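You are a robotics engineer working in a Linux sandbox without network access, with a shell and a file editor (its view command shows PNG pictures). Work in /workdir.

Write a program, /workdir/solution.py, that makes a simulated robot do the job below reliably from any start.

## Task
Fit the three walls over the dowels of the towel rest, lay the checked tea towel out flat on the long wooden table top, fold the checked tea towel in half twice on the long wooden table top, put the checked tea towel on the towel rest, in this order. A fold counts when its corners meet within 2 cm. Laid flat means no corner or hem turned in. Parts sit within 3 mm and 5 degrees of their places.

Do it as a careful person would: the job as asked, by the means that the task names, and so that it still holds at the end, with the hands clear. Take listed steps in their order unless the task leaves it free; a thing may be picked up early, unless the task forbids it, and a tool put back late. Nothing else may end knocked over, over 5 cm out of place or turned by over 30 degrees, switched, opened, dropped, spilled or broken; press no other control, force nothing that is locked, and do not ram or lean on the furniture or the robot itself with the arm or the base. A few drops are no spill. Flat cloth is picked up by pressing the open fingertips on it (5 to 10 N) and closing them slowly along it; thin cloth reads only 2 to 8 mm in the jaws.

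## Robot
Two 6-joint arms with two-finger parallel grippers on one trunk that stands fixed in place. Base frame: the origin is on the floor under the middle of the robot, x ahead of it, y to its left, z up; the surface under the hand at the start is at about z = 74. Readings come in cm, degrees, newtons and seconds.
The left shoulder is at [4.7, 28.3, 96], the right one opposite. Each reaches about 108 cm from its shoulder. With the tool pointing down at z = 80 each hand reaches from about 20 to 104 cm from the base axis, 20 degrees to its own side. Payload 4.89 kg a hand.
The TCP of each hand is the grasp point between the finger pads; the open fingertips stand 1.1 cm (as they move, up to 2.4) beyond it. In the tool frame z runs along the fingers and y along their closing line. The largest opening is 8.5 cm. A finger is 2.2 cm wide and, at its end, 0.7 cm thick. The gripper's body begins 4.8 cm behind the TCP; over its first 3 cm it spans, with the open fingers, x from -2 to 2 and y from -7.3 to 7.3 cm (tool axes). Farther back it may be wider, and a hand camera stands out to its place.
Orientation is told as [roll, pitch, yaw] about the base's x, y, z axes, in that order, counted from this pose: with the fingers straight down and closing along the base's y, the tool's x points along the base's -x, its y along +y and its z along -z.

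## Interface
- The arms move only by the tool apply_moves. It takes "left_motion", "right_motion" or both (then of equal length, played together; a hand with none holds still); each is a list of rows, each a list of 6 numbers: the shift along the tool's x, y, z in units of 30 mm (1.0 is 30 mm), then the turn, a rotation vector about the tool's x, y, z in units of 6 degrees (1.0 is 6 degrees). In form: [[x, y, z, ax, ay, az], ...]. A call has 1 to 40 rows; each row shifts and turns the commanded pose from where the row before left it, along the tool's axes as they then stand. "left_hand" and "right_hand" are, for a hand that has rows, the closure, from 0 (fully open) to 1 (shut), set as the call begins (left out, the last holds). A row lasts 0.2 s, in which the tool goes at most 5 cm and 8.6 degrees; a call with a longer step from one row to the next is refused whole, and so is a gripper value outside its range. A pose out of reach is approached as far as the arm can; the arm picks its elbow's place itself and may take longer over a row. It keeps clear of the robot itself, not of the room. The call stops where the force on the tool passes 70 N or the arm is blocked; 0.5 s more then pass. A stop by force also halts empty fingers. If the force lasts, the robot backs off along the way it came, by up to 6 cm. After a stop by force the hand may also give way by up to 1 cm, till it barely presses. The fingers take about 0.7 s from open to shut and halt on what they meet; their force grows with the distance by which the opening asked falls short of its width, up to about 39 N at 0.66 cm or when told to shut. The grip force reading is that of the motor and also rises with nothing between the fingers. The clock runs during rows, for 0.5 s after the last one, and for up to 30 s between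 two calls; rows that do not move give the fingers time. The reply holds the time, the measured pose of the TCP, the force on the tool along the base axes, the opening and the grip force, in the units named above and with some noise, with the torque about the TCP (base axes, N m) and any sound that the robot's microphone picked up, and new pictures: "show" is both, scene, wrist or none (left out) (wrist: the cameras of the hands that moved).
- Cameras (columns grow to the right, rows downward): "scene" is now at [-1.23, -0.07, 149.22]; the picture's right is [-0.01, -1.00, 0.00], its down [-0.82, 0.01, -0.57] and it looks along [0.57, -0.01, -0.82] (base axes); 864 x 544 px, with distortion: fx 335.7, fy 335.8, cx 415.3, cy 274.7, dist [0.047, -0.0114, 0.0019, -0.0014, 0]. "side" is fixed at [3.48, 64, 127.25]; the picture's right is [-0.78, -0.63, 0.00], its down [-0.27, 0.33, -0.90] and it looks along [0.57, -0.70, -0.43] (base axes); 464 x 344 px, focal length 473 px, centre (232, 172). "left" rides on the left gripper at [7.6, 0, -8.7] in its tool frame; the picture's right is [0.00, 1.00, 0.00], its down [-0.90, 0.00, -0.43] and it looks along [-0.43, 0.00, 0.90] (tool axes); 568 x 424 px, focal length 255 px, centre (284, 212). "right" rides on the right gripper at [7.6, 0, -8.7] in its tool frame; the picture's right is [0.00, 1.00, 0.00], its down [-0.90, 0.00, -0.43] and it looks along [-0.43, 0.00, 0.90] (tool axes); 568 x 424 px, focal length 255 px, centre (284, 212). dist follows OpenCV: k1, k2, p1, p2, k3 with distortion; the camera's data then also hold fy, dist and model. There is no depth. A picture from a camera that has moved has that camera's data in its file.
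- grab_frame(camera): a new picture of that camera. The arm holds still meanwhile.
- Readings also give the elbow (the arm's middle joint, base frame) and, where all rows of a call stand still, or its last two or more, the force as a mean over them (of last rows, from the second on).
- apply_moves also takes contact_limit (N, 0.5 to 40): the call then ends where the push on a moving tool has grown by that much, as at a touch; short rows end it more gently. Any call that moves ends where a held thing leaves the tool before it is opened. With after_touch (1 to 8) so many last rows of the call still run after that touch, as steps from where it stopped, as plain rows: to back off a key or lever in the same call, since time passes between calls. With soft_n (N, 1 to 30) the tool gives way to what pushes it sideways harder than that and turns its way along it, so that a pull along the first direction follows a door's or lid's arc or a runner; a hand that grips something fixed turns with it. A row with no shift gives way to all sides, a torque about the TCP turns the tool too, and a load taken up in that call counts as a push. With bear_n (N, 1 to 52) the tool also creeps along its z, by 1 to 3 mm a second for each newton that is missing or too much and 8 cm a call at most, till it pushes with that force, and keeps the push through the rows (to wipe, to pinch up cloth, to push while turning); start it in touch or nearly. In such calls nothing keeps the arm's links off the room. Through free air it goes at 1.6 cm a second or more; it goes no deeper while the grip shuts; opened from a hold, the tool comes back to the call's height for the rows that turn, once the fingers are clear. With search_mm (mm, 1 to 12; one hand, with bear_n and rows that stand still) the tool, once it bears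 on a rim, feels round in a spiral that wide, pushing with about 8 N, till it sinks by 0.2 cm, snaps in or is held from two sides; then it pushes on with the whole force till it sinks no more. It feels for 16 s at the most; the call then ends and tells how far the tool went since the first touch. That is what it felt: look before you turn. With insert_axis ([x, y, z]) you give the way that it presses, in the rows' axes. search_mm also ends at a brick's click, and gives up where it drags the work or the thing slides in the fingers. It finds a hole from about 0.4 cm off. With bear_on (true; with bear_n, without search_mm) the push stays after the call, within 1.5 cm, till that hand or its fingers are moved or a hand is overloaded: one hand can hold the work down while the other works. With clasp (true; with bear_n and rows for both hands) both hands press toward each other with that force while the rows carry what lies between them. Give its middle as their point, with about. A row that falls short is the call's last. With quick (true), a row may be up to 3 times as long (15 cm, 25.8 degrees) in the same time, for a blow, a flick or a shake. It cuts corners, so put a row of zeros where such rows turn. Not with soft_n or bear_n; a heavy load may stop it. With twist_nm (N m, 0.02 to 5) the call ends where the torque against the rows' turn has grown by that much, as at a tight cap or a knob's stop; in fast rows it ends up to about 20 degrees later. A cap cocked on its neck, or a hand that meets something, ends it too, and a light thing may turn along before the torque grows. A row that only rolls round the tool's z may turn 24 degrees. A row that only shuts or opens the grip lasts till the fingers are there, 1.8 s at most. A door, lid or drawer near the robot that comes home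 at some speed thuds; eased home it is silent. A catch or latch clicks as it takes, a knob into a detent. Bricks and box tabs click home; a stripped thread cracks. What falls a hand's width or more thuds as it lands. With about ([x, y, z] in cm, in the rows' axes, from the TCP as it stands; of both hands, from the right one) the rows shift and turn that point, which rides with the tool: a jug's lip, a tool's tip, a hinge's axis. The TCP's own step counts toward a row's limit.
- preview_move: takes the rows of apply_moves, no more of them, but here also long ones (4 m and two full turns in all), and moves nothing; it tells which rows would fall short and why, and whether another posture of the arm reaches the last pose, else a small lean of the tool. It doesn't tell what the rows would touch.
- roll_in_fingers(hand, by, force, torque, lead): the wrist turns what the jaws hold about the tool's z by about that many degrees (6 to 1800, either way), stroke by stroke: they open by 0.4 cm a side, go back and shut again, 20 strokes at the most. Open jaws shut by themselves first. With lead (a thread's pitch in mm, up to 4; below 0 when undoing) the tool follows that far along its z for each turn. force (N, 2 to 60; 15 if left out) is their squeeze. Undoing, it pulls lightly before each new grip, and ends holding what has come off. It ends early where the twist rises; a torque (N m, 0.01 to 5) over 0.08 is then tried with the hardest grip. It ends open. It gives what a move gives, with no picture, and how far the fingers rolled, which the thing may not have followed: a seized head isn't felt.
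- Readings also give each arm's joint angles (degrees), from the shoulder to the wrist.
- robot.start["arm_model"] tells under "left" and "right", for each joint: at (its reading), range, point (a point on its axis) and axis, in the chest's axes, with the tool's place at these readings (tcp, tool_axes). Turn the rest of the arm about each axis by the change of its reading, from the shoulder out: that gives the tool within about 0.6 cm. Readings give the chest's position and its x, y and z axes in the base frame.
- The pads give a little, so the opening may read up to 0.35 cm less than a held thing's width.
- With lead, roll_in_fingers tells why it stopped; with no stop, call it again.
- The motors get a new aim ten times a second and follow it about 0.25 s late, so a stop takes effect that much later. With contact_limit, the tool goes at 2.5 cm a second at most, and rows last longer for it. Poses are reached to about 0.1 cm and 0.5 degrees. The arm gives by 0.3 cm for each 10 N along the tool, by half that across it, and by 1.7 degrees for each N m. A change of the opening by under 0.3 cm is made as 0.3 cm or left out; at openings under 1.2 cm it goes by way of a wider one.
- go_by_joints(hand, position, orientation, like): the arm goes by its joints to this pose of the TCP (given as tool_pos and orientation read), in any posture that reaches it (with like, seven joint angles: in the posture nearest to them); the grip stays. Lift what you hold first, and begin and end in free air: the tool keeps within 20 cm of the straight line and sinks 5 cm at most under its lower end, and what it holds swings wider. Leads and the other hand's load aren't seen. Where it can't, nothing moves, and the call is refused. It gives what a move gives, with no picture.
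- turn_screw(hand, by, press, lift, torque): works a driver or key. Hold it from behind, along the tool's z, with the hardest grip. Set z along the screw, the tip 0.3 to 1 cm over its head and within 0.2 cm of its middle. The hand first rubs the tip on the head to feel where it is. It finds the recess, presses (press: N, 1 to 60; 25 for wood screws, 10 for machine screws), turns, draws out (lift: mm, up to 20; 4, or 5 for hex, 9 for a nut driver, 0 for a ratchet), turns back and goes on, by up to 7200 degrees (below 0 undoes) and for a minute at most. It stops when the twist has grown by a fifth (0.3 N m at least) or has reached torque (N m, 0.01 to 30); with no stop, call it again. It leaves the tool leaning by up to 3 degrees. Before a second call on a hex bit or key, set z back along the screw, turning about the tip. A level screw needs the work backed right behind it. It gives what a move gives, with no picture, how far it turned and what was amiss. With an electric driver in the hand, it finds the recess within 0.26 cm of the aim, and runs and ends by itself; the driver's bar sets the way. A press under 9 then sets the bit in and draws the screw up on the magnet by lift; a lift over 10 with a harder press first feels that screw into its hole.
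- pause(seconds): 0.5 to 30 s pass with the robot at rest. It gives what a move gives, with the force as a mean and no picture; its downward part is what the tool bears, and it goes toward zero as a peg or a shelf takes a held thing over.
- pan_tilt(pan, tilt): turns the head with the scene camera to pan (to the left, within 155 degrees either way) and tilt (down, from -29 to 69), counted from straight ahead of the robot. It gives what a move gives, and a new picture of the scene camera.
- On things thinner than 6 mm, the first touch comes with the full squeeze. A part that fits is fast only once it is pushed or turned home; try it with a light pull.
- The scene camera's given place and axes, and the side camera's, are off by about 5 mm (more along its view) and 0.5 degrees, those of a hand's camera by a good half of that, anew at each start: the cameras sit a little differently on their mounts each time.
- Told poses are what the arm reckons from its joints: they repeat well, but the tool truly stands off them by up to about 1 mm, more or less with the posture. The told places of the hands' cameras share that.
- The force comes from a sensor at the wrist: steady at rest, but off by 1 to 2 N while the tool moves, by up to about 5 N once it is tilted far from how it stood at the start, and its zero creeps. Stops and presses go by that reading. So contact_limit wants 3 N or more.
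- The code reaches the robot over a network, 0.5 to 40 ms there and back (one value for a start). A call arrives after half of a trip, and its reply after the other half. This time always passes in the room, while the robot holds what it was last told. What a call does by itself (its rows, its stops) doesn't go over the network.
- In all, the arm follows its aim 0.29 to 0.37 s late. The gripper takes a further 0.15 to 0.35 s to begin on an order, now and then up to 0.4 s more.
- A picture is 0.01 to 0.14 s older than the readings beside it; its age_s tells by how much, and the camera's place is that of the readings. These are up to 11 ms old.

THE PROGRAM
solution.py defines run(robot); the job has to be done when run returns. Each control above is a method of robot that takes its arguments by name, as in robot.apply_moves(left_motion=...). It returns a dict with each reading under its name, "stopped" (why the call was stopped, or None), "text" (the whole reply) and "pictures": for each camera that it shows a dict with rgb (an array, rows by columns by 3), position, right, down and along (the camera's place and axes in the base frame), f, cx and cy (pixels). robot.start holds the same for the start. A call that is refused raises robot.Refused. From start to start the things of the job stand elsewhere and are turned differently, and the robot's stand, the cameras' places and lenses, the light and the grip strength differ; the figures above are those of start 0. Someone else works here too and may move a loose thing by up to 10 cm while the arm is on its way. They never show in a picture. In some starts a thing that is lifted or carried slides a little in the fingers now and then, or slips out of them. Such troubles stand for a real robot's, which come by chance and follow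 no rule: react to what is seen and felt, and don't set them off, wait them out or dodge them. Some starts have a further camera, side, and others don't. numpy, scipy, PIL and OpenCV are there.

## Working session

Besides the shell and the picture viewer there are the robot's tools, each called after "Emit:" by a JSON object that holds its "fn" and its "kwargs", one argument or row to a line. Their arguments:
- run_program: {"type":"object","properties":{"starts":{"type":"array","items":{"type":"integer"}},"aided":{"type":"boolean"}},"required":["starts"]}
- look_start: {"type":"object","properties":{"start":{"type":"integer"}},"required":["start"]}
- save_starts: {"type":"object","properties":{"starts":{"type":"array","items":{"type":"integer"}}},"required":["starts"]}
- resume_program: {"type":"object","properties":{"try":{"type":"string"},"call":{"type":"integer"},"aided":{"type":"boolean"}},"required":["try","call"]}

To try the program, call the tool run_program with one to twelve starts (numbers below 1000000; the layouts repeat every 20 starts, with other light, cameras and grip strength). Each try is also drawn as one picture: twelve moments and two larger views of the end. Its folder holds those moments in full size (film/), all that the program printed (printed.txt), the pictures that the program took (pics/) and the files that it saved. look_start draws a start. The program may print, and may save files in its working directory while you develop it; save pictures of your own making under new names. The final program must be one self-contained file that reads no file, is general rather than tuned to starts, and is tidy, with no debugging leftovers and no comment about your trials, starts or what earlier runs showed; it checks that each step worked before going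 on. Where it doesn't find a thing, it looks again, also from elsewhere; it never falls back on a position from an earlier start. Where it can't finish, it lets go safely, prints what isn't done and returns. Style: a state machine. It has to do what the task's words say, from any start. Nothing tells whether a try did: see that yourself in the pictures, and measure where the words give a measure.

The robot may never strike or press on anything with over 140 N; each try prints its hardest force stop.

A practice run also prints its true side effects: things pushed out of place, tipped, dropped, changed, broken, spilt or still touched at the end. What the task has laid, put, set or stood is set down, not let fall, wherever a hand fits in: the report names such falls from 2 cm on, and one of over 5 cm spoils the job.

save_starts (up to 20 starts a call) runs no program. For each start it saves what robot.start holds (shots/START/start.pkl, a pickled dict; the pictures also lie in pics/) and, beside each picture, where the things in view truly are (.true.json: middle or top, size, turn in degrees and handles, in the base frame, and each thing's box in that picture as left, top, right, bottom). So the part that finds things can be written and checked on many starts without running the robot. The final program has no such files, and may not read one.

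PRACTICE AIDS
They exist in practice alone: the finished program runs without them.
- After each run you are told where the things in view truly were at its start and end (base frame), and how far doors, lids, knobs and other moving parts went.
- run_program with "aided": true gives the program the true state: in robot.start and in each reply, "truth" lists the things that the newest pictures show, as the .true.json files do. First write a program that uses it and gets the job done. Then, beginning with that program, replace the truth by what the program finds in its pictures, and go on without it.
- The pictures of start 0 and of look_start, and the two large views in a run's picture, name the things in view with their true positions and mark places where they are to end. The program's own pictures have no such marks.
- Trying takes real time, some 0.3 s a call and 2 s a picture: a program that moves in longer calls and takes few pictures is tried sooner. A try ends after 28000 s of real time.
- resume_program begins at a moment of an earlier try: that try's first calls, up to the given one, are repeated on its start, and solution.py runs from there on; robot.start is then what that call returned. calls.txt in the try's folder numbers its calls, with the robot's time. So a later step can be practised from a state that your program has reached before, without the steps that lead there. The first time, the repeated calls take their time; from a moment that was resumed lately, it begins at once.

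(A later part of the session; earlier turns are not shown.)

```bash
cd /workdir && cat dev/core.py
```

```text
"""Fit the walls of the towel rest, lay the tea towel out, fold it twice and put it on the rest.

Lengths are in cm and angles in degrees, in the base frame. A hand's pose is
[x, y, z, yaw, lean_x, lean_y]: the tool points down, is turned by yaw about the vertical and is
then leant by the horizontal rotation vector (lean_x, lean_y).
"""
import itertools

import cv2
import numpy as np
from scipy import ndimage
from scipy.optimize import least_squares
from scipy.spatial.transform import Rotation

TABLE = 74.0
TRAVEL_LEVEL = TABLE + 20.0
HANDS = ("left", "right")
TOOL_DOWN = np.diag([-1.0, 1.0, -1.0])
CAMERA_IN_TOOL = np.array([7.6, 0.0, -8.7])
FULL_OPENING = 8.5
FINGERTIP = 2.4
FINGER_THICKNESS = 1.3
ABOVE_FINGERS = 243
QUADRANTS = np.array([[-1, -1], [1, -1], [1, 1], [-1, 1]])
SIDE = {"left": 1, "right": -1}
PARKING = {"left": np.array([42, 50, TABLE + 32, 0, 0, 0]), "right": np.array([42, -32, TABLE + 32, 0, 0, 0])}


class Setback(Exception):
    """A step did not go as planned; the state machine looks again and decides anew."""


# ---------------------------------------------------------------- geometry

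def heading(angle):
    return np.array([np.cos(np.radians(angle)), np.sin(np.radians(angle))])


def bearing(vector):
    return float(np.degrees(np.arctan2(vector[1], vector[0])))


def unit(vector):
    return np.asarray(vector, float) / max(np.linalg.norm(vector), 1e-9)


def across(vector):
    return np.array([-vector[1], vector[0]], float)


def wrap(angle, period=360.0, near=0.0):
    return (angle - near + period / 2) % period - period / 2 + near


def placed(frame, local):
    """Points given in a frame (x, y, turn) on the table, in the base frame."""
    axis = heading(frame[2])
    return np.asarray(frame[:2]) + np.asarray(local, float) @ np.array([axis, across(axis)])


def seen_from(frame, points):
    """Points given in the base frame, in a frame (x, y, turn) on the table."""
    return placed([0, 0, -frame[2]], np.asarray(points)[..., :2] - frame[:2])


def pose_at(xy, z, yaw=0.0, lean=(0.0, 0.0)):
    return np.array([xy[0], xy[1], z, yaw, lean[0], lean[1]], float)


def raised(pose, by):
    return pose + np.array([0, 0, by, 0, 0, 0])


def shifted(pose, by):
    return pose + np.array([by[0], by[1], 0, 0, 0, 0])


def tool_axes(pose):
    turn = Rotation.from_rotvec([pose[4], pose[5], 0], degrees=True) * Rotation.from_euler("z", pose[3], degrees=True)
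    return turn.as_matrix() @ TOOL_DOWN


def advanced(pose, by):
    """A pose moved along its fingers."""
    return pose + np.append(by * tool_axes(pose)[:, 2], np.zeros(3))


def lean_toward(direction, angle):
    """The lean that makes the fingers point that many degrees toward a level direction."""
    return -across(unit(direction)) * angle


# ---------------------------------------------------------------- pictures

class View:
    """A picture with its camera; fix is a correction (turn in degrees, shift) in the camera's axes."""

    def __init__(self, picture, fix=np.zeros(6), rows=None):
        self.picture = picture
        self.rgb = np.ascontiguousarray(picture["rgb"][:rows])
        told = np.array([picture["right"], picture["down"], picture["along"]], float).T
        self.axes = told @ Rotation.from_rotvec(fix[:3], degrees=True).as_matrix()
        self.eye = np.asarray(picture["position"], float) + told @ fix[3:]
        self.focal = np.array([picture["f"], picture.get("fy", picture["f"])], float)
        self.middle = np.array([picture["cx"], picture["cy"]], float) - 0.5
        self.dist = np.array(picture.get("dist", np.zeros(5)), float)

    def project(self, points):
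        seen = (np.asarray(points, float) - self.eye) @ self.axes
        x, y = np.moveaxis(seen[..., :2] / np.maximum(seen[..., 2:], 1e-3), -1, 0)
        if self.dist.any():
            k1, k2, p1, p2, k3 = self.dist
            r2 = np.minimum(x * x + y * y, 3.0)
            gain = 1 + r2 * (k1 + r2 * (k2 + r2 * k3))
            x, y = (x * gain + 2 * p1 * x * y + p2 * (r2 + 2 * x * x),
                    y * gain + 2 * p2 * x * y + p1 * (r2 + 2 * y * y))
        return np.stack([x, y], -1) * self.focal + self.middle

    def rays(self, pixels):
        flat = (np.asarray(pixels, float).reshape(-1, 1, 2) - self.middle) / self.focal
        flat = cv2.undistortPoints(flat, np.eye(3), self.dist)[:, 0]
        return np.c_[flat, np.ones(len(flat))] @ self.axes.T

    def on_level(self, pixels, z):
        rays = self.rays(pixels)
        return (self.eye + rays * ((z - self.eye[2]) / rays[:, 2:]))[:, :2]


class Plan:
    """What a view shows on the level z, drawn from above: columns run along x, rows along y."""

    def __init__(self, view, middle, size, step, z):
        self.view, self.step, self.z = view, step, z
        count = np.round(np.broadcast_to(size, 2) / step).astype(int)
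        self.origin = np.asarray(middle[:2], float) - (count - 1) * step / 2
        x, y = np.meshgrid(*(self.origin[i] + step * np.arange(count[i]) for i in range(2)))
        self.pixels = view.project(np.dstack([x, y, np.full_like(x, z)])).astype(np.float32)
        self.rgb = self.draw(view.rgb.astype(np.float32))
        self.seen = self.draw(np.ones(view.rgb.shape[:2], np.float32)) > 0.99

    def draw(self, image):
        return cv2.remap(image, self.pixels[..., 0], self.pixels[..., 1], cv2.INTER_LINEAR)

    def place(self, cells):
        return self.origin + self.step * np.asarray(cells, float)

    def places(self):
        return self.place(np.dstack(np.indices(self.seen.shape)[::-1]))

    def cell(self, points):
        return (np.asarray(points, float) - self.origin) / self.step

    def sample(self, image, points):
        cells = self.cell(points)
        return ndimage.map_coordinates(image.astype(np.float32), [cells[..., 1], cells[..., 0]], order=1)

    def disc(self, diameter):
        width = int(diameter / self.step) // 2 * 2 + 1
        return cv2.getStructuringElement(cv2.MORPH_ELLIPSE, (width, width))

    def opened(self, mask, diameter):
        return cv2.morphologyEx(mask.astype(np.uint8), cv2.MORPH_OPEN, self.disc(diameter)) > 0

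    def closed(self, mask, diameter):
        return cv2.morphologyEx(mask.astype(np.uint8), cv2.MORPH_CLOSE, self.disc(diameter)) > 0


def tints(rgb, blur=1.0):
    """Redness, yellowness and brightness; the first two do not change in a shadow."""
    logs = np.log(cv2.GaussianBlur(rgb.astype(np.float32), (0, 0), blur) + 4.0)
    return logs[..., 0] - logs[..., 1], logs[..., 1] - logs[..., 2], logs.mean(-1)


def table_tints(plan):
    """The tints of the bare table top, as the commonest warm and pale colour in a plan."""
    red, yellow, bright = tints(plan.rgb)
    warm = plan.seen & (yellow > 0.13) & (red < 0.3) & (bright > 4.3)
    if warm.sum() < 50:
        return 0.17, 0.3, 5.0
    return tuple(float(np.median(t[warm])) for t in (red, yellow, bright))


# ---------------------------------------------------------------- the robot

class Rig:
    """The two arms and the cameras, moved by poses in the base frame."""

    def __init__(self, robot):
        self.robot = robot
        self.now = robot.start
        self.yaw = {hand: 0.0 for hand in HANDS}
        self.fix = {camera: np.zeros(6) for camera in HANDS + ("scene",)}
        chest = np.array(robot.start["chest position"], float)
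        self.base = {hand: chest + robot.start["arm_model"][hand]["point"][0] for hand in HANDS}

    def pose(self, hand):
        turn = Rotation.from_euler("xyz", self.now[hand + "_orientation"], degrees=True)
        up = turn.apply([0, 0, 1.0])
        lean = across(unit(up[:2])) * np.degrees(np.arccos(np.clip(up[2], -1, 1)))
        level = Rotation.from_rotvec([-lean[0], -lean[1], 0], degrees=True) * turn
        yaw = wrap(bearing(level.apply([1.0, 0, 0])), near=self.yaw[hand])
        return pose_at(self.now[hand + "_tool_pos"], self.now[hand + "_tool_pos"][2], yaw, lean)

    def opening(self, hand):
        return self.now[hand + "_grip_width"]

    def force(self, hand):
        return np.array(self.now[hand + "_ft_force"], float)

    def azimuth(self, hand, point):
        """The direction of the arm's plane when its wrist is over a point."""
        offset = np.asarray(point[:2]) - self.base[hand][:2]
        return bearing(offset) + SIDE[hand] * np.degrees(np.arcsin(min(13.4 / np.linalg.norm(offset), 1.0)))

    def slack(self, hand, pose):
        """How far a pose lies inside the arm's reach; below zero it is out of reach."""
        fingers = tool_axes(pose)[:, 2]
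        wrist = pose[:3] - 24.2 * fingers
        azimuth = self.azimuth(hand, wrist)
        outward = np.append(heading(azimuth), 0)
        last_link = unit(np.cross(fingers, np.append(across(outward), 0)))
        span = wrist - 10.0 * last_link - self.base[hand]
        stretch = np.hypot(span @ outward, span[2])
        return 80.5 - stretch

    def tip(self, hand):
        """The hand's pose, told for the point where its shut fingertips meet."""
        return advanced(self.pose(hand), FINGERTIP)

    def behind_tip(self, hand, tip):
        """The hand's pose for a pose of its fingertips, leant outward as far as its reach demands."""
        azimuth = self.azimuth(hand, tip)
        for angle in range(0, 60, 2):
            pose = advanced(pose_at(tip, tip[2], np.clip(tip[3], azimuth - 155, azimuth + 155),
                                    tip[4:] + lean_toward(heading(azimuth), angle)), -FINGERTIP)
            if self.slack(hand, pose) >= 0:
                break
        return pose

    def call(self, control, **arguments):
        try:
            self.now = getattr(self.robot, control)(**arguments)
        except self.robot.Refused as refusal:
            raise Setback(f"a move was refused: {refusal}") from refusal
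        for hand in HANDS:
            self.yaw[hand] = self.pose(hand)[3]
        trace(self, control, arguments)  # DEV
        return self.now

    def rows(self, hand, path):
        """The steps in the tool's axes that take a hand through these poses, from where it stands."""
        poses = [self.pose(hand)] + list(path)
        axes = [tool_axes(pose) for pose in poses]
        return [np.r_[axes[i].T @ (poses[i + 1] - poses[i])[:3] / 3.0,
                      Rotation.from_matrix(axes[i].T @ axes[i + 1]).as_rotvec(degrees=True) / 6.0].tolist()
                for i in range(len(path))]

    def reaches(self, hand, pose):
        """Whether a hand can come down to a pose from above."""
        rows = self.rows(hand, [(self.pose(hand) + raised(pose, 14)) / 2, raised(pose, 14), pose])
        return "fall short" not in self.robot.preview_move(**{hand + "_motion": rows})["text"]

    def play(self, paths, **options):
        """Runs each hand through its poses, one a row."""
        length = len(next(iter(paths.values())))
        rows = {hand: self.rows(hand, path) for hand, path in paths.items()}
        for first in range(0, length, 40):
            for hand in paths:
                self.yaw[hand] = paths[hand][min(first + 40, length) - 1][3]
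            self.call("apply_moves", **{hand + "_motion": rows[hand][first:first + 40] for hand in paths}, **options)
            if self.now["stopped"]:
                break
        return self.now["stopped"]

    def move(self, routes, speed=22.0, **options):
        """Moves the hands together through their waypoints, in straight lines (speed in cm/s)."""
        routes = {hand: np.vstack([self.pose(hand), np.atleast_2d(route)]) for hand, route in routes.items()}
        paths = {hand: [] for hand in routes}
        for leg, pace in enumerate(np.broadcast_to(speed, len(next(iter(routes.values()))) - 1)):
            steps = {hand: route[leg + 1] - route[leg] for hand, route in routes.items()}
            count = int(np.ceil(max(max(np.linalg.norm(step[:3]) / (0.2 * pace), np.linalg.norm(step[3:]) / 8.0, 1)
                                    for step in steps.values())))
            for hand, step in steps.items():
                paths[hand] += [routes[hand][leg] + step * (i + 1) / count for i in range(count)]
        return self.play(paths, **options)

    def go(self, routes, speed=22.0, **options):
        """A move through free air, which has to arrive."""
        self.move(routes, speed, **options)
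        self.check_arrival(routes)

    def glide(self, routes, speed=18.0, **options):
        """Moves the fingertips together through their waypoints, starting and ending gently."""
        routes = {hand: np.vstack([self.tip(hand), np.atleast_2d(route)]) for hand, route in routes.items()}
        legs = np.array([np.diff(route, axis=0) for route in routes.values()])
        times = np.r_[0, np.cumsum(np.maximum(np.linalg.norm(legs[..., :3], axis=-1) / speed,
                                              np.linalg.norm(legs[..., 3:], axis=-1) / 36.0).max(0) + 1e-3)]
        count, excess = int(times[-1] / 0.2) + 3, np.inf
        while excess > 1 and count < 400:
            pace = np.minimum(np.minimum(np.arange(count), np.arange(count)[::-1]) + 1, 3)
            moments = times[-1] * np.cumsum(pace) / pace.sum()
            paths = {hand: [self.behind_tip(hand, tip) for tip in
                            np.transpose([np.interp(moments, times, column) for column in route.T])]
                     for hand, route in routes.items()}
            steps = np.array([np.diff([self.pose(hand)] + path, axis=0) for hand, path in paths.items()])
            excess = max(np.linalg.norm(steps[..., :3], axis=-1).max() / 4.8,
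                         np.linalg.norm(steps[..., 3:], axis=-1).max() / 8.3)
            count = int(count * excess) + 1
        self.play(paths, **options)
        self.check_arrival(paths)

    def travel(self, tips, **options):
        """Rises, crosses and sinks to these poses of the fingertips."""
        routes = {}
        for hand, tip in tips.items():
            here = self.tip(hand)
            level = max(tip[2], min(here[2], TRAVEL_LEVEL))
            routes[hand] = [raised(here, max(min(level, TRAVEL_LEVEL) - here[2], 0)), raised(tip, level - tip[2]), tip]
        self.glide(routes, 22.0, **options)

    def check_arrival(self, routes):
        for hand, route in routes.items():
            miss = self.pose(hand) - np.atleast_2d(route)[-1]
            if self.now["stopped"] or np.linalg.norm(miss[:3]) > 1.5 or np.linalg.norm(miss[3:]) > 5:
                note("   short", hand, self.pose(hand), np.atleast_2d(route)[-1], self.now["text"][-300:])  # DEV
                raise Setback(f"the {hand} hand did not get where it was sent")

    def settle(self, hand, pose):
        """Takes up what a move has left of the way."""
        for _ in range(4):
            miss = self.pose(hand) - pose
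            if np.linalg.norm(miss[:3]) < 0.06 and np.abs(miss[3:]).max() < 0.22:
                break
            self.move({hand: pose}, speed=5.0)

    def hold(self, hands, rows=1, **options):
        return self.play({hand: [self.pose(hand)] * rows for hand in hands}, **options)

    def look(self, camera, rows=None):
        return View(self.robot.grab_frame(camera=camera)["pictures"][camera], self.fix[camera], rows)


def jaws(hands, opening):
    """The arguments of a move that set these hands to an opening."""
    return {hand + "_hand": float(np.clip(1 - opening / FULL_OPENING, 0, 1)) for hand in hands}
```

```bash
cd /workdir && cat dev/wallvis.py
```

```text
# ---------------------------------------------------------------- finding the rest and its walls

PLATE_SIZE = np.array([31.4, 24.0])
PLATE_TOP = TABLE + 1.2
DOWEL_TOP = TABLE + 3.0
WALL_HEIGHT = 3.6
WALL_THICKNESS = 1.6
HOLE_RADIUS = 0.45
DOWEL_RADIUS = 0.38
HOLE_SPAN = {"long": 23.0, "short": 14.0}
WALL_OVERHANG = 4.0
# Each wall's dowels in the rest's frame, whose y points from the open side to the long wall.
SEATS = (("long", np.array([[-11.5, 11.1], [11.5, 11.1]])),
         ("short", np.array([[-14.8, -7.9], [-14.8, 6.1]])),
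         ("short", np.array([[14.8, -7.9], [14.8, 6.1]])))
DOWELS = np.vstack([dowels for _, dowels in SEATS])


class Wall:
    """A wall of a kind, placed by the two points over its holes."""

    def __init__(self, kind, holes):
        self.kind, self.holes = kind, np.asarray(holes)
        self.frame = np.append(self.holes.mean(0), bearing(self.holes[1] - self.holes[0]))
        self.middle = self.frame[:2]
        self.length = HOLE_SPAN[kind] + 2 * WALL_OVERHANG

    @classmethod
    def at(cls, kind, frame):
        return cls(kind, placed(frame, [[-HOLE_SPAN[kind] / 2, 0], [HOLE_SPAN[kind] / 2, 0]]))

    def spine(self):
        return placed(self.frame, np.outer(np.linspace(-0.5, 0.5, 41), [self.length, 0]))

    def distance(self, points):
        """How far points lie from the wall's middle line."""
        return np.linalg.norm(np.maximum(np.abs(seen_from(self.frame, points)) - [self.length / 2, 0], 0), axis=-1)


def off_plate(rest, points):
    """How far points lie outside the rest's plate; inside it is below zero."""
    return np.max(np.abs(seen_from(rest, points)) - PLATE_SIZE / 2, axis=-1)


def dark_wood(plan, table):
    red, yellow, bright = tints(plan.rgb)
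    red, yellow = red - table[0], yellow - table[1]
    return (plan.seen & (red > 0.04) & (red < 0.5) & (red - 0.4 * yellow > 0.075) & (yellow > -0.2)
            & (bright > 3.0))


def ring_response(plan, radius):
    """At each cell, how steadily the picture darkens outward across a circle of that radius (-1 to 1)."""
    bright = tints(plan.rgb, 0.04 / plan.step)[2]
    slopes = [cv2.Sobel(bright, cv2.CV_32F, 1 - i, i, scale=0.125 / plan.step) for i in range(2)]
    size = np.hypot(*slopes) + 0.6
    reach = int((radius + 0.2) / plan.step) + 1
    offsets = np.meshgrid(*[np.arange(-reach, reach + 1) * plan.step] * 2)
    distance = np.hypot(*offsets) + 1e-6
    ring = np.exp(-0.5 * ((distance - radius) / max(0.05, 0.6 * plan.step)) ** 2)
    return -sum(cv2.filter2D(slope / size, -1, (ring / ring.sum() * offset / distance).astype(np.float32))
                for slope, offset in zip(slopes, offsets)) * plan.seen


def find_disc(view, near, z, radius, sign, within):
    """The middle of a pale (sign 1) or dark (sign -1) disc on the level z near a place, or None."""
    plan = Plan(view, near, 2 * (within + radius + 0.3), 0.025, z)
    response = sign * ring_response(plan, radius)
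    rows, columns = np.indices(response.shape)
    response[np.linalg.norm(plan.place(np.dstack([columns, rows])) - near, axis=-1) > within] = -1
    row, column = np.unravel_index(response.argmax(), response.shape)
    place = plan.place([column, row])
    if response[row, column] < 0.42 or plan.sample(ndimage.minimum_filter(plan.seen, 41), [place])[0] < 1:
        return None
    peak = np.maximum(response - 0.9 * response[row, column], 0) * (np.hypot(rows - row, columns - column) < 8)
    return plan.place(ndimage.center_of_mass(peak)[::-1])


def fit_frame(local, found):
    """The frame (x, y, turn) that best carries local points onto found ones, and each point's miss."""
    a, b = local - local.mean(0), found - found.mean(0)
    turn = bearing([np.sum(a * b), np.sum(a[:, 0] * b[:, 1] - a[:, 1] * b[:, 0])])
    frame = np.append(found.mean(0) - placed([0, 0, turn], local.mean(0)), turn)
    return frame, np.linalg.norm(placed(frame, local) - found, axis=1)


def find_pegs(view, frame, fitted, within):
    """Where a view shows the six dowels, or the holes over them where a wall is fitted: index -> point."""
    found = {}
    for index, near in enumerate(placed(frame, DOWELS)):
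        z, radius, sign = ((PLATE_TOP + WALL_HEIGHT, HOLE_RADIUS, -1) if index // 2 in fitted
                           else (DOWEL_TOP, DOWEL_RADIUS, 1))
        place = find_disc(view, near, z, radius, sign, within)
        if place is not None:
            found[index] = np.append(place, z)
    return found


def frame_from_pegs(found, tolerance):
    """The rest's frame from the most pegs that agree on it (three at least), and those pegs."""
    for count in range(len(found), 2, -1):
        for chosen in itertools.combinations(found, count):
            frame, misses = fit_frame(DOWELS[list(chosen)], np.array([found[i][:2] for i in chosen]))
            if misses.max() < tolerance:
                return frame, {i: found[i] for i in chosen}
    return None, {}


def find_rectangle(plan, mask, size, margin):
    """The frame of the rectangle of this size that a mask fills best within a bare margin, and how well (up to 1)."""
    signed = np.where(plan.seen, 2.0 * mask - 1, 0).astype(np.float32)
    reach = int((np.linalg.norm(size) / 2 + 1.5 * margin) / plan.step) + 1
    best = (0.0, None)
    for turn in range(0, 180, 3):
        kernel = np.zeros((2 * reach + 1, 2 * reach + 1), np.float32)
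        for rim, weight in ((margin, -1.0), (0.0, 1.0)):
            outline = placed([0, 0, turn], (np.asarray(size) / 2 + rim) * QUADRANTS)
            cv2.fillConvexPoly(kernel, np.round(outline / plan.step + reach).astype(np.int32), weight)
        _, score, _, cell = cv2.minMaxLoc(cv2.filter2D(signed, -1, kernel / np.abs(kernel).sum(),
                                                       borderType=cv2.BORDER_CONSTANT))
        if score > best[0]:
            best = (score, np.append(plan.place(cell), turn))
    return best[1], best[0]


def find_plate(view):
    """The rough frame of the rest's plate, which may be half a turn out, or None."""
    plan = Plan(view, (65, -10), (110, 150), 0.3, PLATE_TOP)
    frame, score = find_rectangle(plan, dark_wood(plan, table_tints(plan)), PLATE_SIZE, 2.0)
    return frame if score > 0.55 else None


def find_table_edge(view, rest):
    """How far ahead the table's near edge lies, between the robot and the rest."""
    plan = Plan(view, ((rest[0] - 14 + 13) / 2, 5), (rest[0] - 14 - 13, 70), 0.25, TABLE)
    _, yellow, bright = tints(plan.rgb)
    profile = np.median(bright + yellow, axis=0)
    return float(plan.place([np.argmax(profile[6:] - profile[:-6]) + 3, 0])[0])


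def find_holes(view, z):
    """The holes that a view shows in dark wood on the level z, and that wood."""
    plan = Plan(view, view.on_level([view.middle], z)[0], 100, 0.1, z)
    wood = dark_wood(plan, table_tints(plan))
    response = -ring_response(plan, HOLE_RADIUS)
    peaks = (response == ndimage.maximum_filter(response, 11)) & (response > 0.45)
    holes = plan.place(np.argwhere(peaks)[:, ::-1])
    rims = holes[:, None] + 0.65 * heading(np.arange(0, 360, 30)).T
    bright = tints(plan.rgb)[2]
    dark = plan.sample(bright, rims).min(1) > plan.sample(bright, holes) + 0.25
    return holes[dark & (plan.sample(wood, rims).mean(1) > 0.7)], plan, wood


def find_walls(view, floor=TABLE):
    """The walls that stand upright on a level in a view."""
    holes, plan, wood = find_holes(view, floor + WALL_HEIGHT)
    red, _, bright = tints(plan.rgb)
    matches = []
    for pair in itertools.combinations(range(len(holes)), 2):
        first, second = holes[list(pair)]
        span = np.linalg.norm(second - first)
        kind = min(HOLE_SPAN, key=lambda name: abs(HOLE_SPAN[name] - span))
        if abs(span / HOLE_SPAN[kind] - 1) > 0.035:
            continue
        axis = unit(second - first)
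        along = np.arange(-WALL_OVERHANG + 1, span + WALL_OVERHANG - 1, 0.2)
        top = first + along[(np.abs(along) > 0.9) & (np.abs(along - span) > 0.9), None] * axis
        top = top[plan.sample(plan.seen, top) > 0.99]
        strips = {side: top + side * across(axis) for side in (-1.15, -0.4, 0, 0.4, 1.15)}

        def contrast(a, b):
            return sum(weight * np.abs(plan.sample(tint, strips[a]) - plan.sample(tint, strips[b]))
                       for tint, weight in ((bright, 1), (red, 2)))

        unevenness = np.percentile(contrast(-0.4, 0.4), 85)
        edges = min(np.median(contrast(-1.15, -0.4)), np.median(contrast(1.15, 0.4)))
        if plan.sample(wood, top).mean() > 0.85 and unevenness < 0.25 and edges > 0.07:
            matches.append((unevenness, pair, kind))
    walls, used = [], set()
    for _, pair, kind in sorted(matches):
        if used.isdisjoint(pair):
            used.update(pair)
            walls.append(Wall(kind, holes[list(pair)]))
    return walls


def find_stray(view, earlier, rest, standing, kind):
    """The wall that shows as new dark wood against an earlier view from the same place, or None."""
    plan, before = (Plan(each, rest[:2] - [12, 0], (64, 84), 0.25, TABLE + 2.6) for each in (view, earlier))
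    change = sum(weight * np.abs(now - then - np.median(now - then))
                 for now, then, weight in zip(tints(plan.rgb), tints(before.rgb), (2, 0, 1)))
    mask = (change > 0.12) & dark_wood(plan, table_tints(plan))
    for wall in standing:
        mask &= wall.distance(plan.places()) > 1.8
    frame, _ = find_rectangle(plan, mask, (HOLE_SPAN[kind] + 2 * WALL_OVERHANG, 3.0), 1.0)
    wall = None if frame is None else Wall.at(kind, frame)
    return wall if wall is not None and mask[wall.distance(plan.places()) < 1.5].mean() > 0.3 else None


def find_free_place(view, rest, edge, wall):
    """The frame of a bare strip of table before the rest, on which a wall can be stood."""
    plan = Plan(view, rest[:2] - [20, 0], (32, 70), 0.25, TABLE)
    red, yellow, _ = tints(plan.rgb)
    table, places = table_tints(plan), plan.places()
    taken = plan.opened((np.abs(red - table[0]) > 0.08) | (np.abs(yellow - table[1]) > 0.15), 0.8)
    taken = (taken & (wall.distance(places) > 3.0) & (places[..., 0] > edge + 3)) | (off_plate(rest, places) < 0)
    room = ndimage.distance_transform_edt(~taken) * plan.step
    front = [*rest[:2], wrap(rest[2], 180, -90)]

    def merit(frame):
        spine = Wall.at(wall.kind, frame).spine()
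        return (min(plan.sample(room, spine).min(), spine[:, 0].min() - edge - 1, 4.0) - max(30 - frame[0], 0)
                - 0.03 * np.linalg.norm(frame[:2] - rest[:2] - [-18, 6]))

    return max((np.append(placed(front, [along, -before]), front[2])
                for along in np.arange(-12, 9, 2.0) for before in np.arange(14.5, 26, 0.5)), key=merit)


def find_held_wall(view, pose, hole_x, top):
    """The held wall's hole under the camera and the wall's direction, or None.

    hole_x is how far from the grip the hole is expected, top the level of the wall's top face.
    """
    axis = tool_axes(pose)[:2, 0]
    found = [find_disc(view, pose[:2] + (hole_x + shift) * axis, top, HOLE_RADIUS, -1, 0.8) for shift in (0, -1.3, 1.3)]
    hole = next((place for place in found if place is not None), None)
    if hole is None:
        return None
    plan = Plan(view, pose[:2] + 5 * axis, 12, 0.02, top)
    along = np.arange(2.0, 9.0, 0.1)
    sideways = np.arange(-1.2, 1.201, 0.02)
    grid = pose[:2] + along[:, None, None] * axis + sideways[:, None] * across(axis)
    red, _, bright = tints(plan.rgb, 1.5)
    steps = sum(weight * np.abs(np.gradient(plan.sample(tint, grid), axis=1)) for tint, weight in ((bright, 1), (red, 2)))
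    best = (0.0, 0.0)
    for turn in np.arange(-1.5, 1.501, 0.03):
        middle = (hole - pose[:2]) @ across(axis) + (along - (hole - pose[:2]) @ axis) * np.radians(turn)
        score = sum(ndimage.map_coordinates(steps, [np.arange(len(along)), (middle + edge + 1.2) / 0.02], order=1).mean()
                    for edge in np.r_[-0.82:-0.77:0.02, 0.78:0.83:0.02])
        best = max(best, (score, turn))
    return hole, bearing(axis) + best[1]


def calibrate(sightings, frame):
    """The camera's correction and the rest's frame that explain sightings (view, pegs), and what is left."""
    def misses(unknowns):
        fix, pegs = unknowns[:6], placed(unknowns[6:], DOWELS)
        off = [View(view.picture, fix).on_level([view.project(point)], point[2])[0] - pegs[index]
               for view, found in sightings for index, point in found.items()]
        return np.r_[np.ravel(off) / 0.04, fix / 0.6]

    solved = least_squares(misses, np.r_[np.zeros(6), frame], loss="soft_l1", x_scale=0.3)
    return solved.x[:6], solved.x[6:], 0.04 * float(np.percentile(np.abs(solved.fun[:-6]), 85))
```

```bash
cd /workdir && cat dev/walls.py
```

```text
# ---------------------------------------------------------------- fitting the walls

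GRIP_LEVEL = TABLE + 3.8
CLEARANCE = 0.9
NEAR_LEANS = ((0, 0), (0, 14), (-18, 16), (-24, 24))
RIGHT_ASIDE = pose_at((48, -66), TABLE + 32)
# Where the camera stands (before the rest, beside it, height) and the hand's yaw, to measure the camera's mount.
CALIBRATION_VIEWS = ((18, 0, 33, 0), (5, 9, 29, 0), (12, -8, 18, 0), (13, 2, 18, 90), (5, 4, 30, 90),
                     (5, -4, 30, -90), (13, -2, 18, -90))


class Joiner:
    """Finds the towel rest and fits its walls with the right hand."""

    def __init__(self, rig):
        self.rig = rig
        self.frame = self.edge = None
        self.fitted = set()
        self.in_order = None
        self.home = None

    # ---- looking

    def look_from(self, eye, height, yaw=0.0, hand="right"):
        """A picture with a hand's camera over the place eye."""
        x, y = np.asarray(eye) + CAMERA_IN_TOOL[0] * heading(yaw)
        self.rig.travel({hand: pose_at((max(x, 32), y), TABLE + height, yaw)}, **jaws([hand], FULL_OPENING))
        return self.rig.look(hand)

    def lookouts(self):
        """Pictures from one place after another, to search in."""
        for eye in ((45, -24), (26, -24), (35, -3), (35, -45), (62, -40), (62, -8)):
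            yield self.look_from(eye, 36)

    def read_pegs(self, view, frames):
        """The frame, of those offered, under which a view shows most pegs, made exact; and these pegs."""
        readings = [frame_from_pegs(find_pegs(view, frame, self.fitted, 1.2), 0.35) for frame in frames]
        return max(readings, key=lambda reading: len(reading[1]))

    def find_rest(self):
        """Finds the plate, which way round it lies, and the table's edge before it."""
        self.rig.travel(PARKING, **jaws(HANDS, FULL_OPENING))
        scene = self.rig.look("scene")
        for view in itertools.chain([scene], self.lookouts()):
            rough = find_plate(view)
            for back, height in ((13, 25), (7, 31)) if rough is not None else ():
                view = self.look_from(rough[:2] - [back, 0], height)
                closer = find_plate(view)
                rough = rough if closer is None else closer
                frame, pegs = self.read_pegs(view, [rough, rough + [0, 0, 180]])
                if len(pegs) >= 5:
                    self.frame = frame
                    self.edge = self.edge or find_table_edge(scene, frame)
                    return
        raise Setback("the towel rest was not found")

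    def calibrate_camera(self, hand):
        """Learns how a hand's camera really sits from the pegs, seen from several sides."""
        rig, sightings = self.rig, []
        rig.travel({"right": RIGHT_ASIDE} if hand == "left" else {"left": PARKING["left"]})
        for back, beside, height, yaw in CALIBRATION_VIEWS:
            view = self.look_from(placed([*self.frame[:2], yaw], [-back, beside]), height, yaw, hand)
            sightings.append((view, self.read_pegs(view, [self.frame])[1]))
        rig.travel({hand: PARKING[hand]})
        if sum(len(pegs) >= 3 for _, pegs in sightings) < 5:
            raise Setback("the dowels were not seen from all sides")
        fix, frame, left_over = calibrate(sightings, self.frame)
        note("calibrated", hand, fix, frame, left_over, [len(p) for _, p in sightings])  # DEV
        if left_over > 0.15:
            raise Setback("the towel rest did not keep its place while it was measured")
        rig.fix[hand], self.frame = fix, frame

    def inspect(self):
        """Looks down on the rest, and learns where it lies and which walls sit on it."""
        holes, dowels = {}, {}
        for back, height in ((7, 27), (13, 23), (1, 31)):
            view = self.look_from(self.frame[:2] - [back, 0], height)
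            holes = {**find_pegs(view, self.frame, range(3), 1.0), **holes}
            dowels = {**find_pegs(view, self.frame, (), 1.0), **dowels}
            covered = {seat for seat in range(3) if {2 * seat, 2 * seat + 1} <= set(holes)}
            frame, pegs = frame_from_pegs({**dowels, **{i: holes[i] for i in holes if i // 2 in covered}}, 0.25)
            note("inspect", frame, list(pegs), covered, frame is not None and np.round([np.linalg.norm(placed(frame, DOWELS[i]) - p[:2]) for i, p in pegs.items()], 2))  # DEV
            if len(pegs) == 6:
                break
        if len(pegs) < 4:
            self.frame = None
            raise Setback("the towel rest is not where it was")
        self.frame, self.fitted = frame, {seat for seat in covered if {2 * seat, 2 * seat + 1} <= set(pegs)}

    def seated(self, seat):
        return Wall(SEATS[seat][0], placed(self.frame, SEATS[seat][1]))

    def standing(self, view):
        """The walls that a view shows upright on the table, clear of the rest."""
        return [wall for wall in find_walls(view) if off_plate(self.frame, wall.spine()).min() > 0.5]

    def count_walls(self):
        """The loose walls that stand on the table, and the kinds of those that are missing."""
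        walls, missing = [], [SEATS[seat][0] for seat in range(3) if seat not in self.fitted]
        before_rest = (self.look_from(self.frame[:2] - back, 26) for back in ([26, 0], [22, 10], [22, -10]))
        for view in itertools.chain(before_rest, [] if self.in_order else self.lookouts()):
            for wall in self.standing(view):
                if wall.kind in missing and all(other.distance(wall.middle) > 1.2 for other in walls):
                    walls.append(wall)
                    missing.remove(wall.kind)
            if not missing:
                break
        return walls, missing

    def overview(self):
        """The rest and the table before it, seen from high up and from the same place as last time."""
        eye = self.frame[:2] - [17, 0] if self.in_order is None else self.in_order[0]
        return eye, self.look_from(eye, 40)

    # ---- one wall from the table to its dowels

    def fit_next_wall(self):
        """Fits the next wall, or first stands a wall up where the hand can take it."""
        walls, missing = self.count_walls()
        note("walls", [(w.kind, w.frame) for w in walls], missing)  # DEV
        if missing:
            return self.retrieve(missing[0], walls)
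        self.in_order = self.overview()
        seat = min(set(range(3)) - self.fitted)
        wall = min((wall for wall in walls if wall.kind == SEATS[seat][0]),
                   key=lambda wall: np.linalg.norm(wall.middle - self.frame[:2]))
        others = [other for other in walls if other is not wall]
        if not self.rig.reaches("right", self.grip_pose(wall, GRIP_LEVEL, -80)):
            return self.shift(wall, others, WALL_THICKNESS, self.in_order[1])
        top_over_grip = self.pick(wall, others)
        for _ in range(3):
            if self.insert(self.aim(seat, top_over_grip)):
                return self.let_go("right")
        raise Setback("the wall did not go down over its dowels")

    @staticmethod
    def grip_pose(wall, z, near_yaw):
        """Where the hand holds a wall so that its camera looks down into one hole."""
        yaw = wrap(wall.frame[2], 180, near_yaw)
        return pose_at(wall.middle - max(HOLE_SPAN[wall.kind] / 2 - 8.3, 0) * heading(yaw), z, yaw)

    def lift(self):
        """How far a wall is raised to pass over the others."""
        return WALL_HEIGHT + CLEARANCE + (PLATE_TOP - TABLE if self.fitted else 0)

    def holds(self, hand, width=WALL_THICKNESS):
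        return width - 0.3 < self.rig.opening(hand) < width + 0.25

    def carry(self, hand, route):
        self.rig.go({hand: route}, 12.0)
        if self.rig.opening(hand) < WALL_THICKNESS - 0.3:
            raise Setback("the wall slipped out of the fingers")

    def pick(self, wall, others):
        """Takes a wall off the table; returns how far its top then lies over the grip."""
        rig = self.rig
        rig.travel({"right": self.grip_pose(wall, TABLE + 15, -80)})
        close = [seen for seen in self.standing(rig.look("right")) if np.linalg.norm(seen.middle - wall.middle) < 1.2]
        if not close:
            raise Setback("the wall is not where it was seen")
        grip = self.grip_pose(close[0], GRIP_LEVEL, -80)
        gap = min([other.distance(grip) - WALL_THICKNESS for other in others] + [4.0])
        rig.go({"right": raised(grip, 2.9)}, **jaws(["right"], np.clip(WALL_THICKNESS + gap - FINGER_THICKNESS, 2.05, 3.2)))
        rig.settle("right", raised(grip, 2.9))
        if rig.move({"right": grip}, 2.5, contact_limit=8):
            raise Setback("the fingers met something beside the wall")
        rig.hold(["right"], **jaws(["right"], 0))
        if not self.holds("right"):
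            raise Setback("the wall did not come into the fingers")
        self.home = rig.pose("right")
        self.carry("right", raised(self.home, self.lift()))
        return TABLE + WALL_HEIGHT - self.home[2]

    def aim(self, seat, top_over_grip):
        """Carries the held wall beside its dowels, sights hole and dowel, and returns the pose that seats it."""
        rig, place = self.rig, self.seated(seat)
        grip = self.grip_pose(place, GRIP_LEVEL + self.lift(), -80 if place.kind == "long" else 10)
        inward = across(heading(grip[3]))
        self.carry("right", shifted(grip, 3 * inward * np.sign(inward @ (self.frame[:2] - place.middle))))
        view, pose = rig.look("right"), rig.pose("right")
        near, far = sorted(place.holes, key=lambda dowel: dowel @ heading(grip[3]))
        held = find_held_wall(view, pose, np.linalg.norm(near - grip[:2]), pose[2] + top_over_grip)
        dowel = find_disc(view, near, DOWEL_TOP, DOWEL_RADIUS, 1, 0.6)
        if held is None or dowel is None:
            raise Setback("the hole and its dowel were not both seen")
        hole, direction = held
        turn = wrap(bearing(near - far) - direction)
        note("aim", "dowel off", dowel - near, "hole in tool", placed([0, 0, -pose[3]], hole - pose[:2]), "wall dir", wrap(direction - pose[3] - 180), "turn", turn)  # DEV
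        return pose_at(dowel - placed([0, 0, turn], hole - pose[:2]), PLATE_TOP + WALL_HEIGHT - top_over_grip, pose[3] + turn)

    def insert(self, seated):
        """Lowers the held wall over its dowels and presses it home; lifts it again if it does not go down."""
        rig = self.rig
        above = raised(seated, rig.pose("right")[2] - seated[2])
        over = raised(seated, DOWEL_TOP - PLATE_TOP + 0.8)
        self.carry("right", [above, over])
        rig.settle("right", over)
        rig.move({"right": raised(seated, -0.3)}, 2.5, contact_limit=8)
        note("inserted", rig.pose("right") - seated, rig.force("right"), rig.now["right_moment"])  # DEV
        if self.holds("right") and rig.pose("right")[2] > seated[2] + 1.0:
            rig.hold(["right"], 2, bear_n=18, search_mm=3)
            note("searched", rig.pose("right") - seated, rig.force("right"))  # DEV
        if not self.holds("right"):
            raise Setback("the wall slipped out of the fingers")
        rig.hold(["right"], 6, bear_n=20)
        note("pressed", rig.pose("right") - seated, rig.force("right"), rig.now["right_moment"])  # DEV
        if rig.pose("right")[2] > seated[2] + 1.0:
            self.carry("right", above)
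            return False
        return True

    def let_go(self, hand):
        """Opens the fingers a little and draws them back."""
        rig, self.home = self.rig, None
        rig.hold([hand], **jaws([hand], min(rig.opening(hand) + 0.7, FULL_OPENING)))
        rig.go({hand: advanced(rig.pose(hand), -8)}, 12.0)

    def set_down(self, hand, pose):
        """Carries the held wall over a pose and lowers it until it stands."""
        rig, here = self.rig, self.rig.pose(hand)
        level = max(here[2], pose[2] + self.lift())
        self.carry(hand, [raised(here, level - here[2]), raised(pose, level - pose[2]), raised(pose, 2.5)])
        rig.move({hand: raised(pose, -1.5)}, 2.5, contact_limit=4)
        self.let_go(hand)

    def put_back(self):
        """Sets a wall that is still in the fingers down on the table, and frees the hands."""
        for hand in HANDS:
            if self.home is not None and self.rig.now[hand + "_grasp_force"] > 5 and self.rig.opening(hand) > 1:
                self.set_down(hand, self.home)
        self.home = None
        self.rig.travel({hand: raised(self.rig.tip(hand), max(TABLE + 14 - self.rig.tip(hand)[2], 0)) for hand in HANDS})
        self.rig.travel({"left": PARKING["left"]})

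    # ---- walls that have fallen or stand too near

    def retrieve(self, kind, standing):
        """Looks for a wall that no longer stands on the table, and stands it there."""
        if self.in_order is None:
            raise Setback(f"the {kind} wall was not found")
        _, view = self.overview()
        wall = find_stray(view, self.in_order[1], self.frame, standing, kind)
        if wall is None:
            raise Setback(f"the {kind} wall was not found")
        known = standing + [self.seated(seat) for seat in self.fitted]
        yaw = wrap(wall.frame[2], 180, -40)
        close = self.look_from(wall.middle - 8 * heading(yaw), 17, yaw)
        upright = [seen for seen in find_walls(close, self.floor_at(wall.middle)) if seen.kind == kind
                   and wall.distance(seen.middle) < 3 and all(other.distance(seen.middle) > 1 for other in known)]
        keep("stray", self, view, close, wall, upright, standing)  # DEV
        if upright:
            return self.shift(upright[0], standing, WALL_THICKNESS, view)
        for other in standing:
            if other.distance(wall.middle) < (WALL_HEIGHT + WALL_THICKNESS) / 2 + FINGER_THICKNESS + 0.6:
                return self.shift(other, [third for third in standing if third is not other], WALL_THICKNESS, view)
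        return self.shift(wall, standing, WALL_HEIGHT, view)

    def floor_at(self, point):
        return PLATE_TOP if off_plate(self.frame, point) < 0 else TABLE

    def finger_room(self, wall, others, width):
        """Where along and beside a wall's middle the open fingers have most room, and how wide they then open."""
        upright = others + [self.seated(seat) for seat in self.fitted]
        dowels = placed(self.frame, DOWELS)
        widest = width / 2 + (0.7 if width == WALL_THICKNESS else 2.2)
        distances = np.arange(width / 2 + 0.2, widest + FINGER_THICKNESS, 0.1)

        def room(along, side):
            points = placed(wall.frame, np.dstack(np.meshgrid(along + np.linspace(-1.3, 1.3, 5), side * distances)))
            taken = np.linalg.norm(points[:, :, None] - dowels, axis=-1).min(-1) < 0.6
            taken |= (off_plate(self.frame, points) < 0) & (self.floor_at(wall.middle) == TABLE)
            for other in upright:
                taken |= other.distance(points) < WALL_THICKNESS / 2 + 0.1
            first = distances[taken.any(1)].min(initial=distances[-1])
            return max(first - FINGER_THICKNESS, distances[0])

        along = max((0, -1.5, 1.5, -3, 3), key=lambda along: min(room(along, 1), room(along, -1)) - 0.02 * abs(along))
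        return along, (room(along, 1) - room(along, -1)) / 2, room(along, 1) + room(along, -1)

    def shift(self, wall, others, width, view):
        """Takes a wall that is this wide from above, and stands it on a free place before the rest."""
        rig, floor = self.rig, self.floor_at(wall.middle)
        along, beside, opening = self.finger_room(wall, others, width)
        yaw = wrap(wall.frame[2], 180, -40)
        spot = placed(wall.frame, [along, beside])
        grips = (advanced(pose_at(spot, floor + 0.3 + np.radians(max(np.abs(lean))) * (opening / 2 + 1), yaw, lean),
                          -FINGERTIP) for lean in NEAR_LEANS)
        grip = next((grip for grip in grips if rig.reaches("right", grip)), None)
        if grip is None:
            raise Setback("a wall is out of reach")
        rig.go({"right": raised(grip, 14)}, **jaws(["right"], opening + 0.05 * np.abs(grip[4:]).max()))
        rig.go({"right": raised(grip, 5)})
        rig.settle("right", raised(grip, 5))
        if rig.move({"right": grip}, 2.5, contact_limit=4):
            rig.move({"right": raised(rig.pose("right"), 0.3)}, 5.0)
        note("shift", wall.frame, width, along, beside, opening, rig.pose("right") - grip)  # DEV
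        rig.move({"right": shifted(rig.pose("right"), placed([0, 0, wall.frame[2]], [0, -beside]))}, 2.5, **jaws(["right"], 0))
        rig.hold(["right"], **jaws(["right"], 0))
        note("closed", rig.opening("right"), rig.force("right"))  # DEV
        lying = self.holds("right", WALL_HEIGHT)
        if not (lying or self.holds("right")):
            self.let_go("right")
            raise Setback("the wall did not come squarely into the fingers")
        place = find_free_place(view, self.frame, self.edge, wall)
        ahead = (placed(wall.frame, [along, 0]) - wall.middle) @ heading(yaw)
        self.home = pose_at(placed(place, [ahead, 0]), rig.pose("right")[2] - floor + TABLE, place[2])
        if lying:
            self.stand_up(place, ahead)
        self.set_down("left" if lying else "right", self.home)
        rig.travel({"left": PARKING["left"]})

    def stand_up(self, place, ahead):
        """Turns a wall that was taken lying by a quarter, as the left hand takes it over from the right."""
        rig, here = self.rig, self.rig.pose("right")
        self.carry("right", raised(here, self.lift() + 1))
        spot = np.array([max(place[0], 40) + 6.5, place[1] + 10])
        giver = pose_at(spot, TABLE + 11, 0, lean_toward([0, 1], 45))
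        core = advanced(giver, -0.5)
        taker = advanced(pose_at(core[:2] - [6.5, 0], core[2], 0, lean_toward([0, -1], 45)), 0.6 - FINGERTIP)
        self.carry("right", advanced(giver, -FINGERTIP))
        rig.go({"left": [raised(advanced(taker, -16), 6), advanced(taker, -8)]}, **jaws(["left"], 5.0))
        rig.go({"left": taker}, 8.0)
        rig.hold(["left"], **jaws(["left"], 0))
        note("handover", rig.opening("left"), rig.opening("right"), rig.force("left"), rig.force("right"))  # DEV
        if not self.holds("left"):
            rig.hold(["left"], **jaws(["left"], 5.0))
            rig.go({"left": advanced(taker, -12)})
            rig.travel({"left": PARKING["left"]})
            raise Setback("the left hand did not get the wall")
        self.let_go("right")
        self.home = pose_at(placed(place, [ahead - 6.5, 0]), TABLE + WALL_HEIGHT / 2 - 0.6 + FINGERTIP, place[2])
        rig.travel({"right": RIGHT_ASIDE})
```

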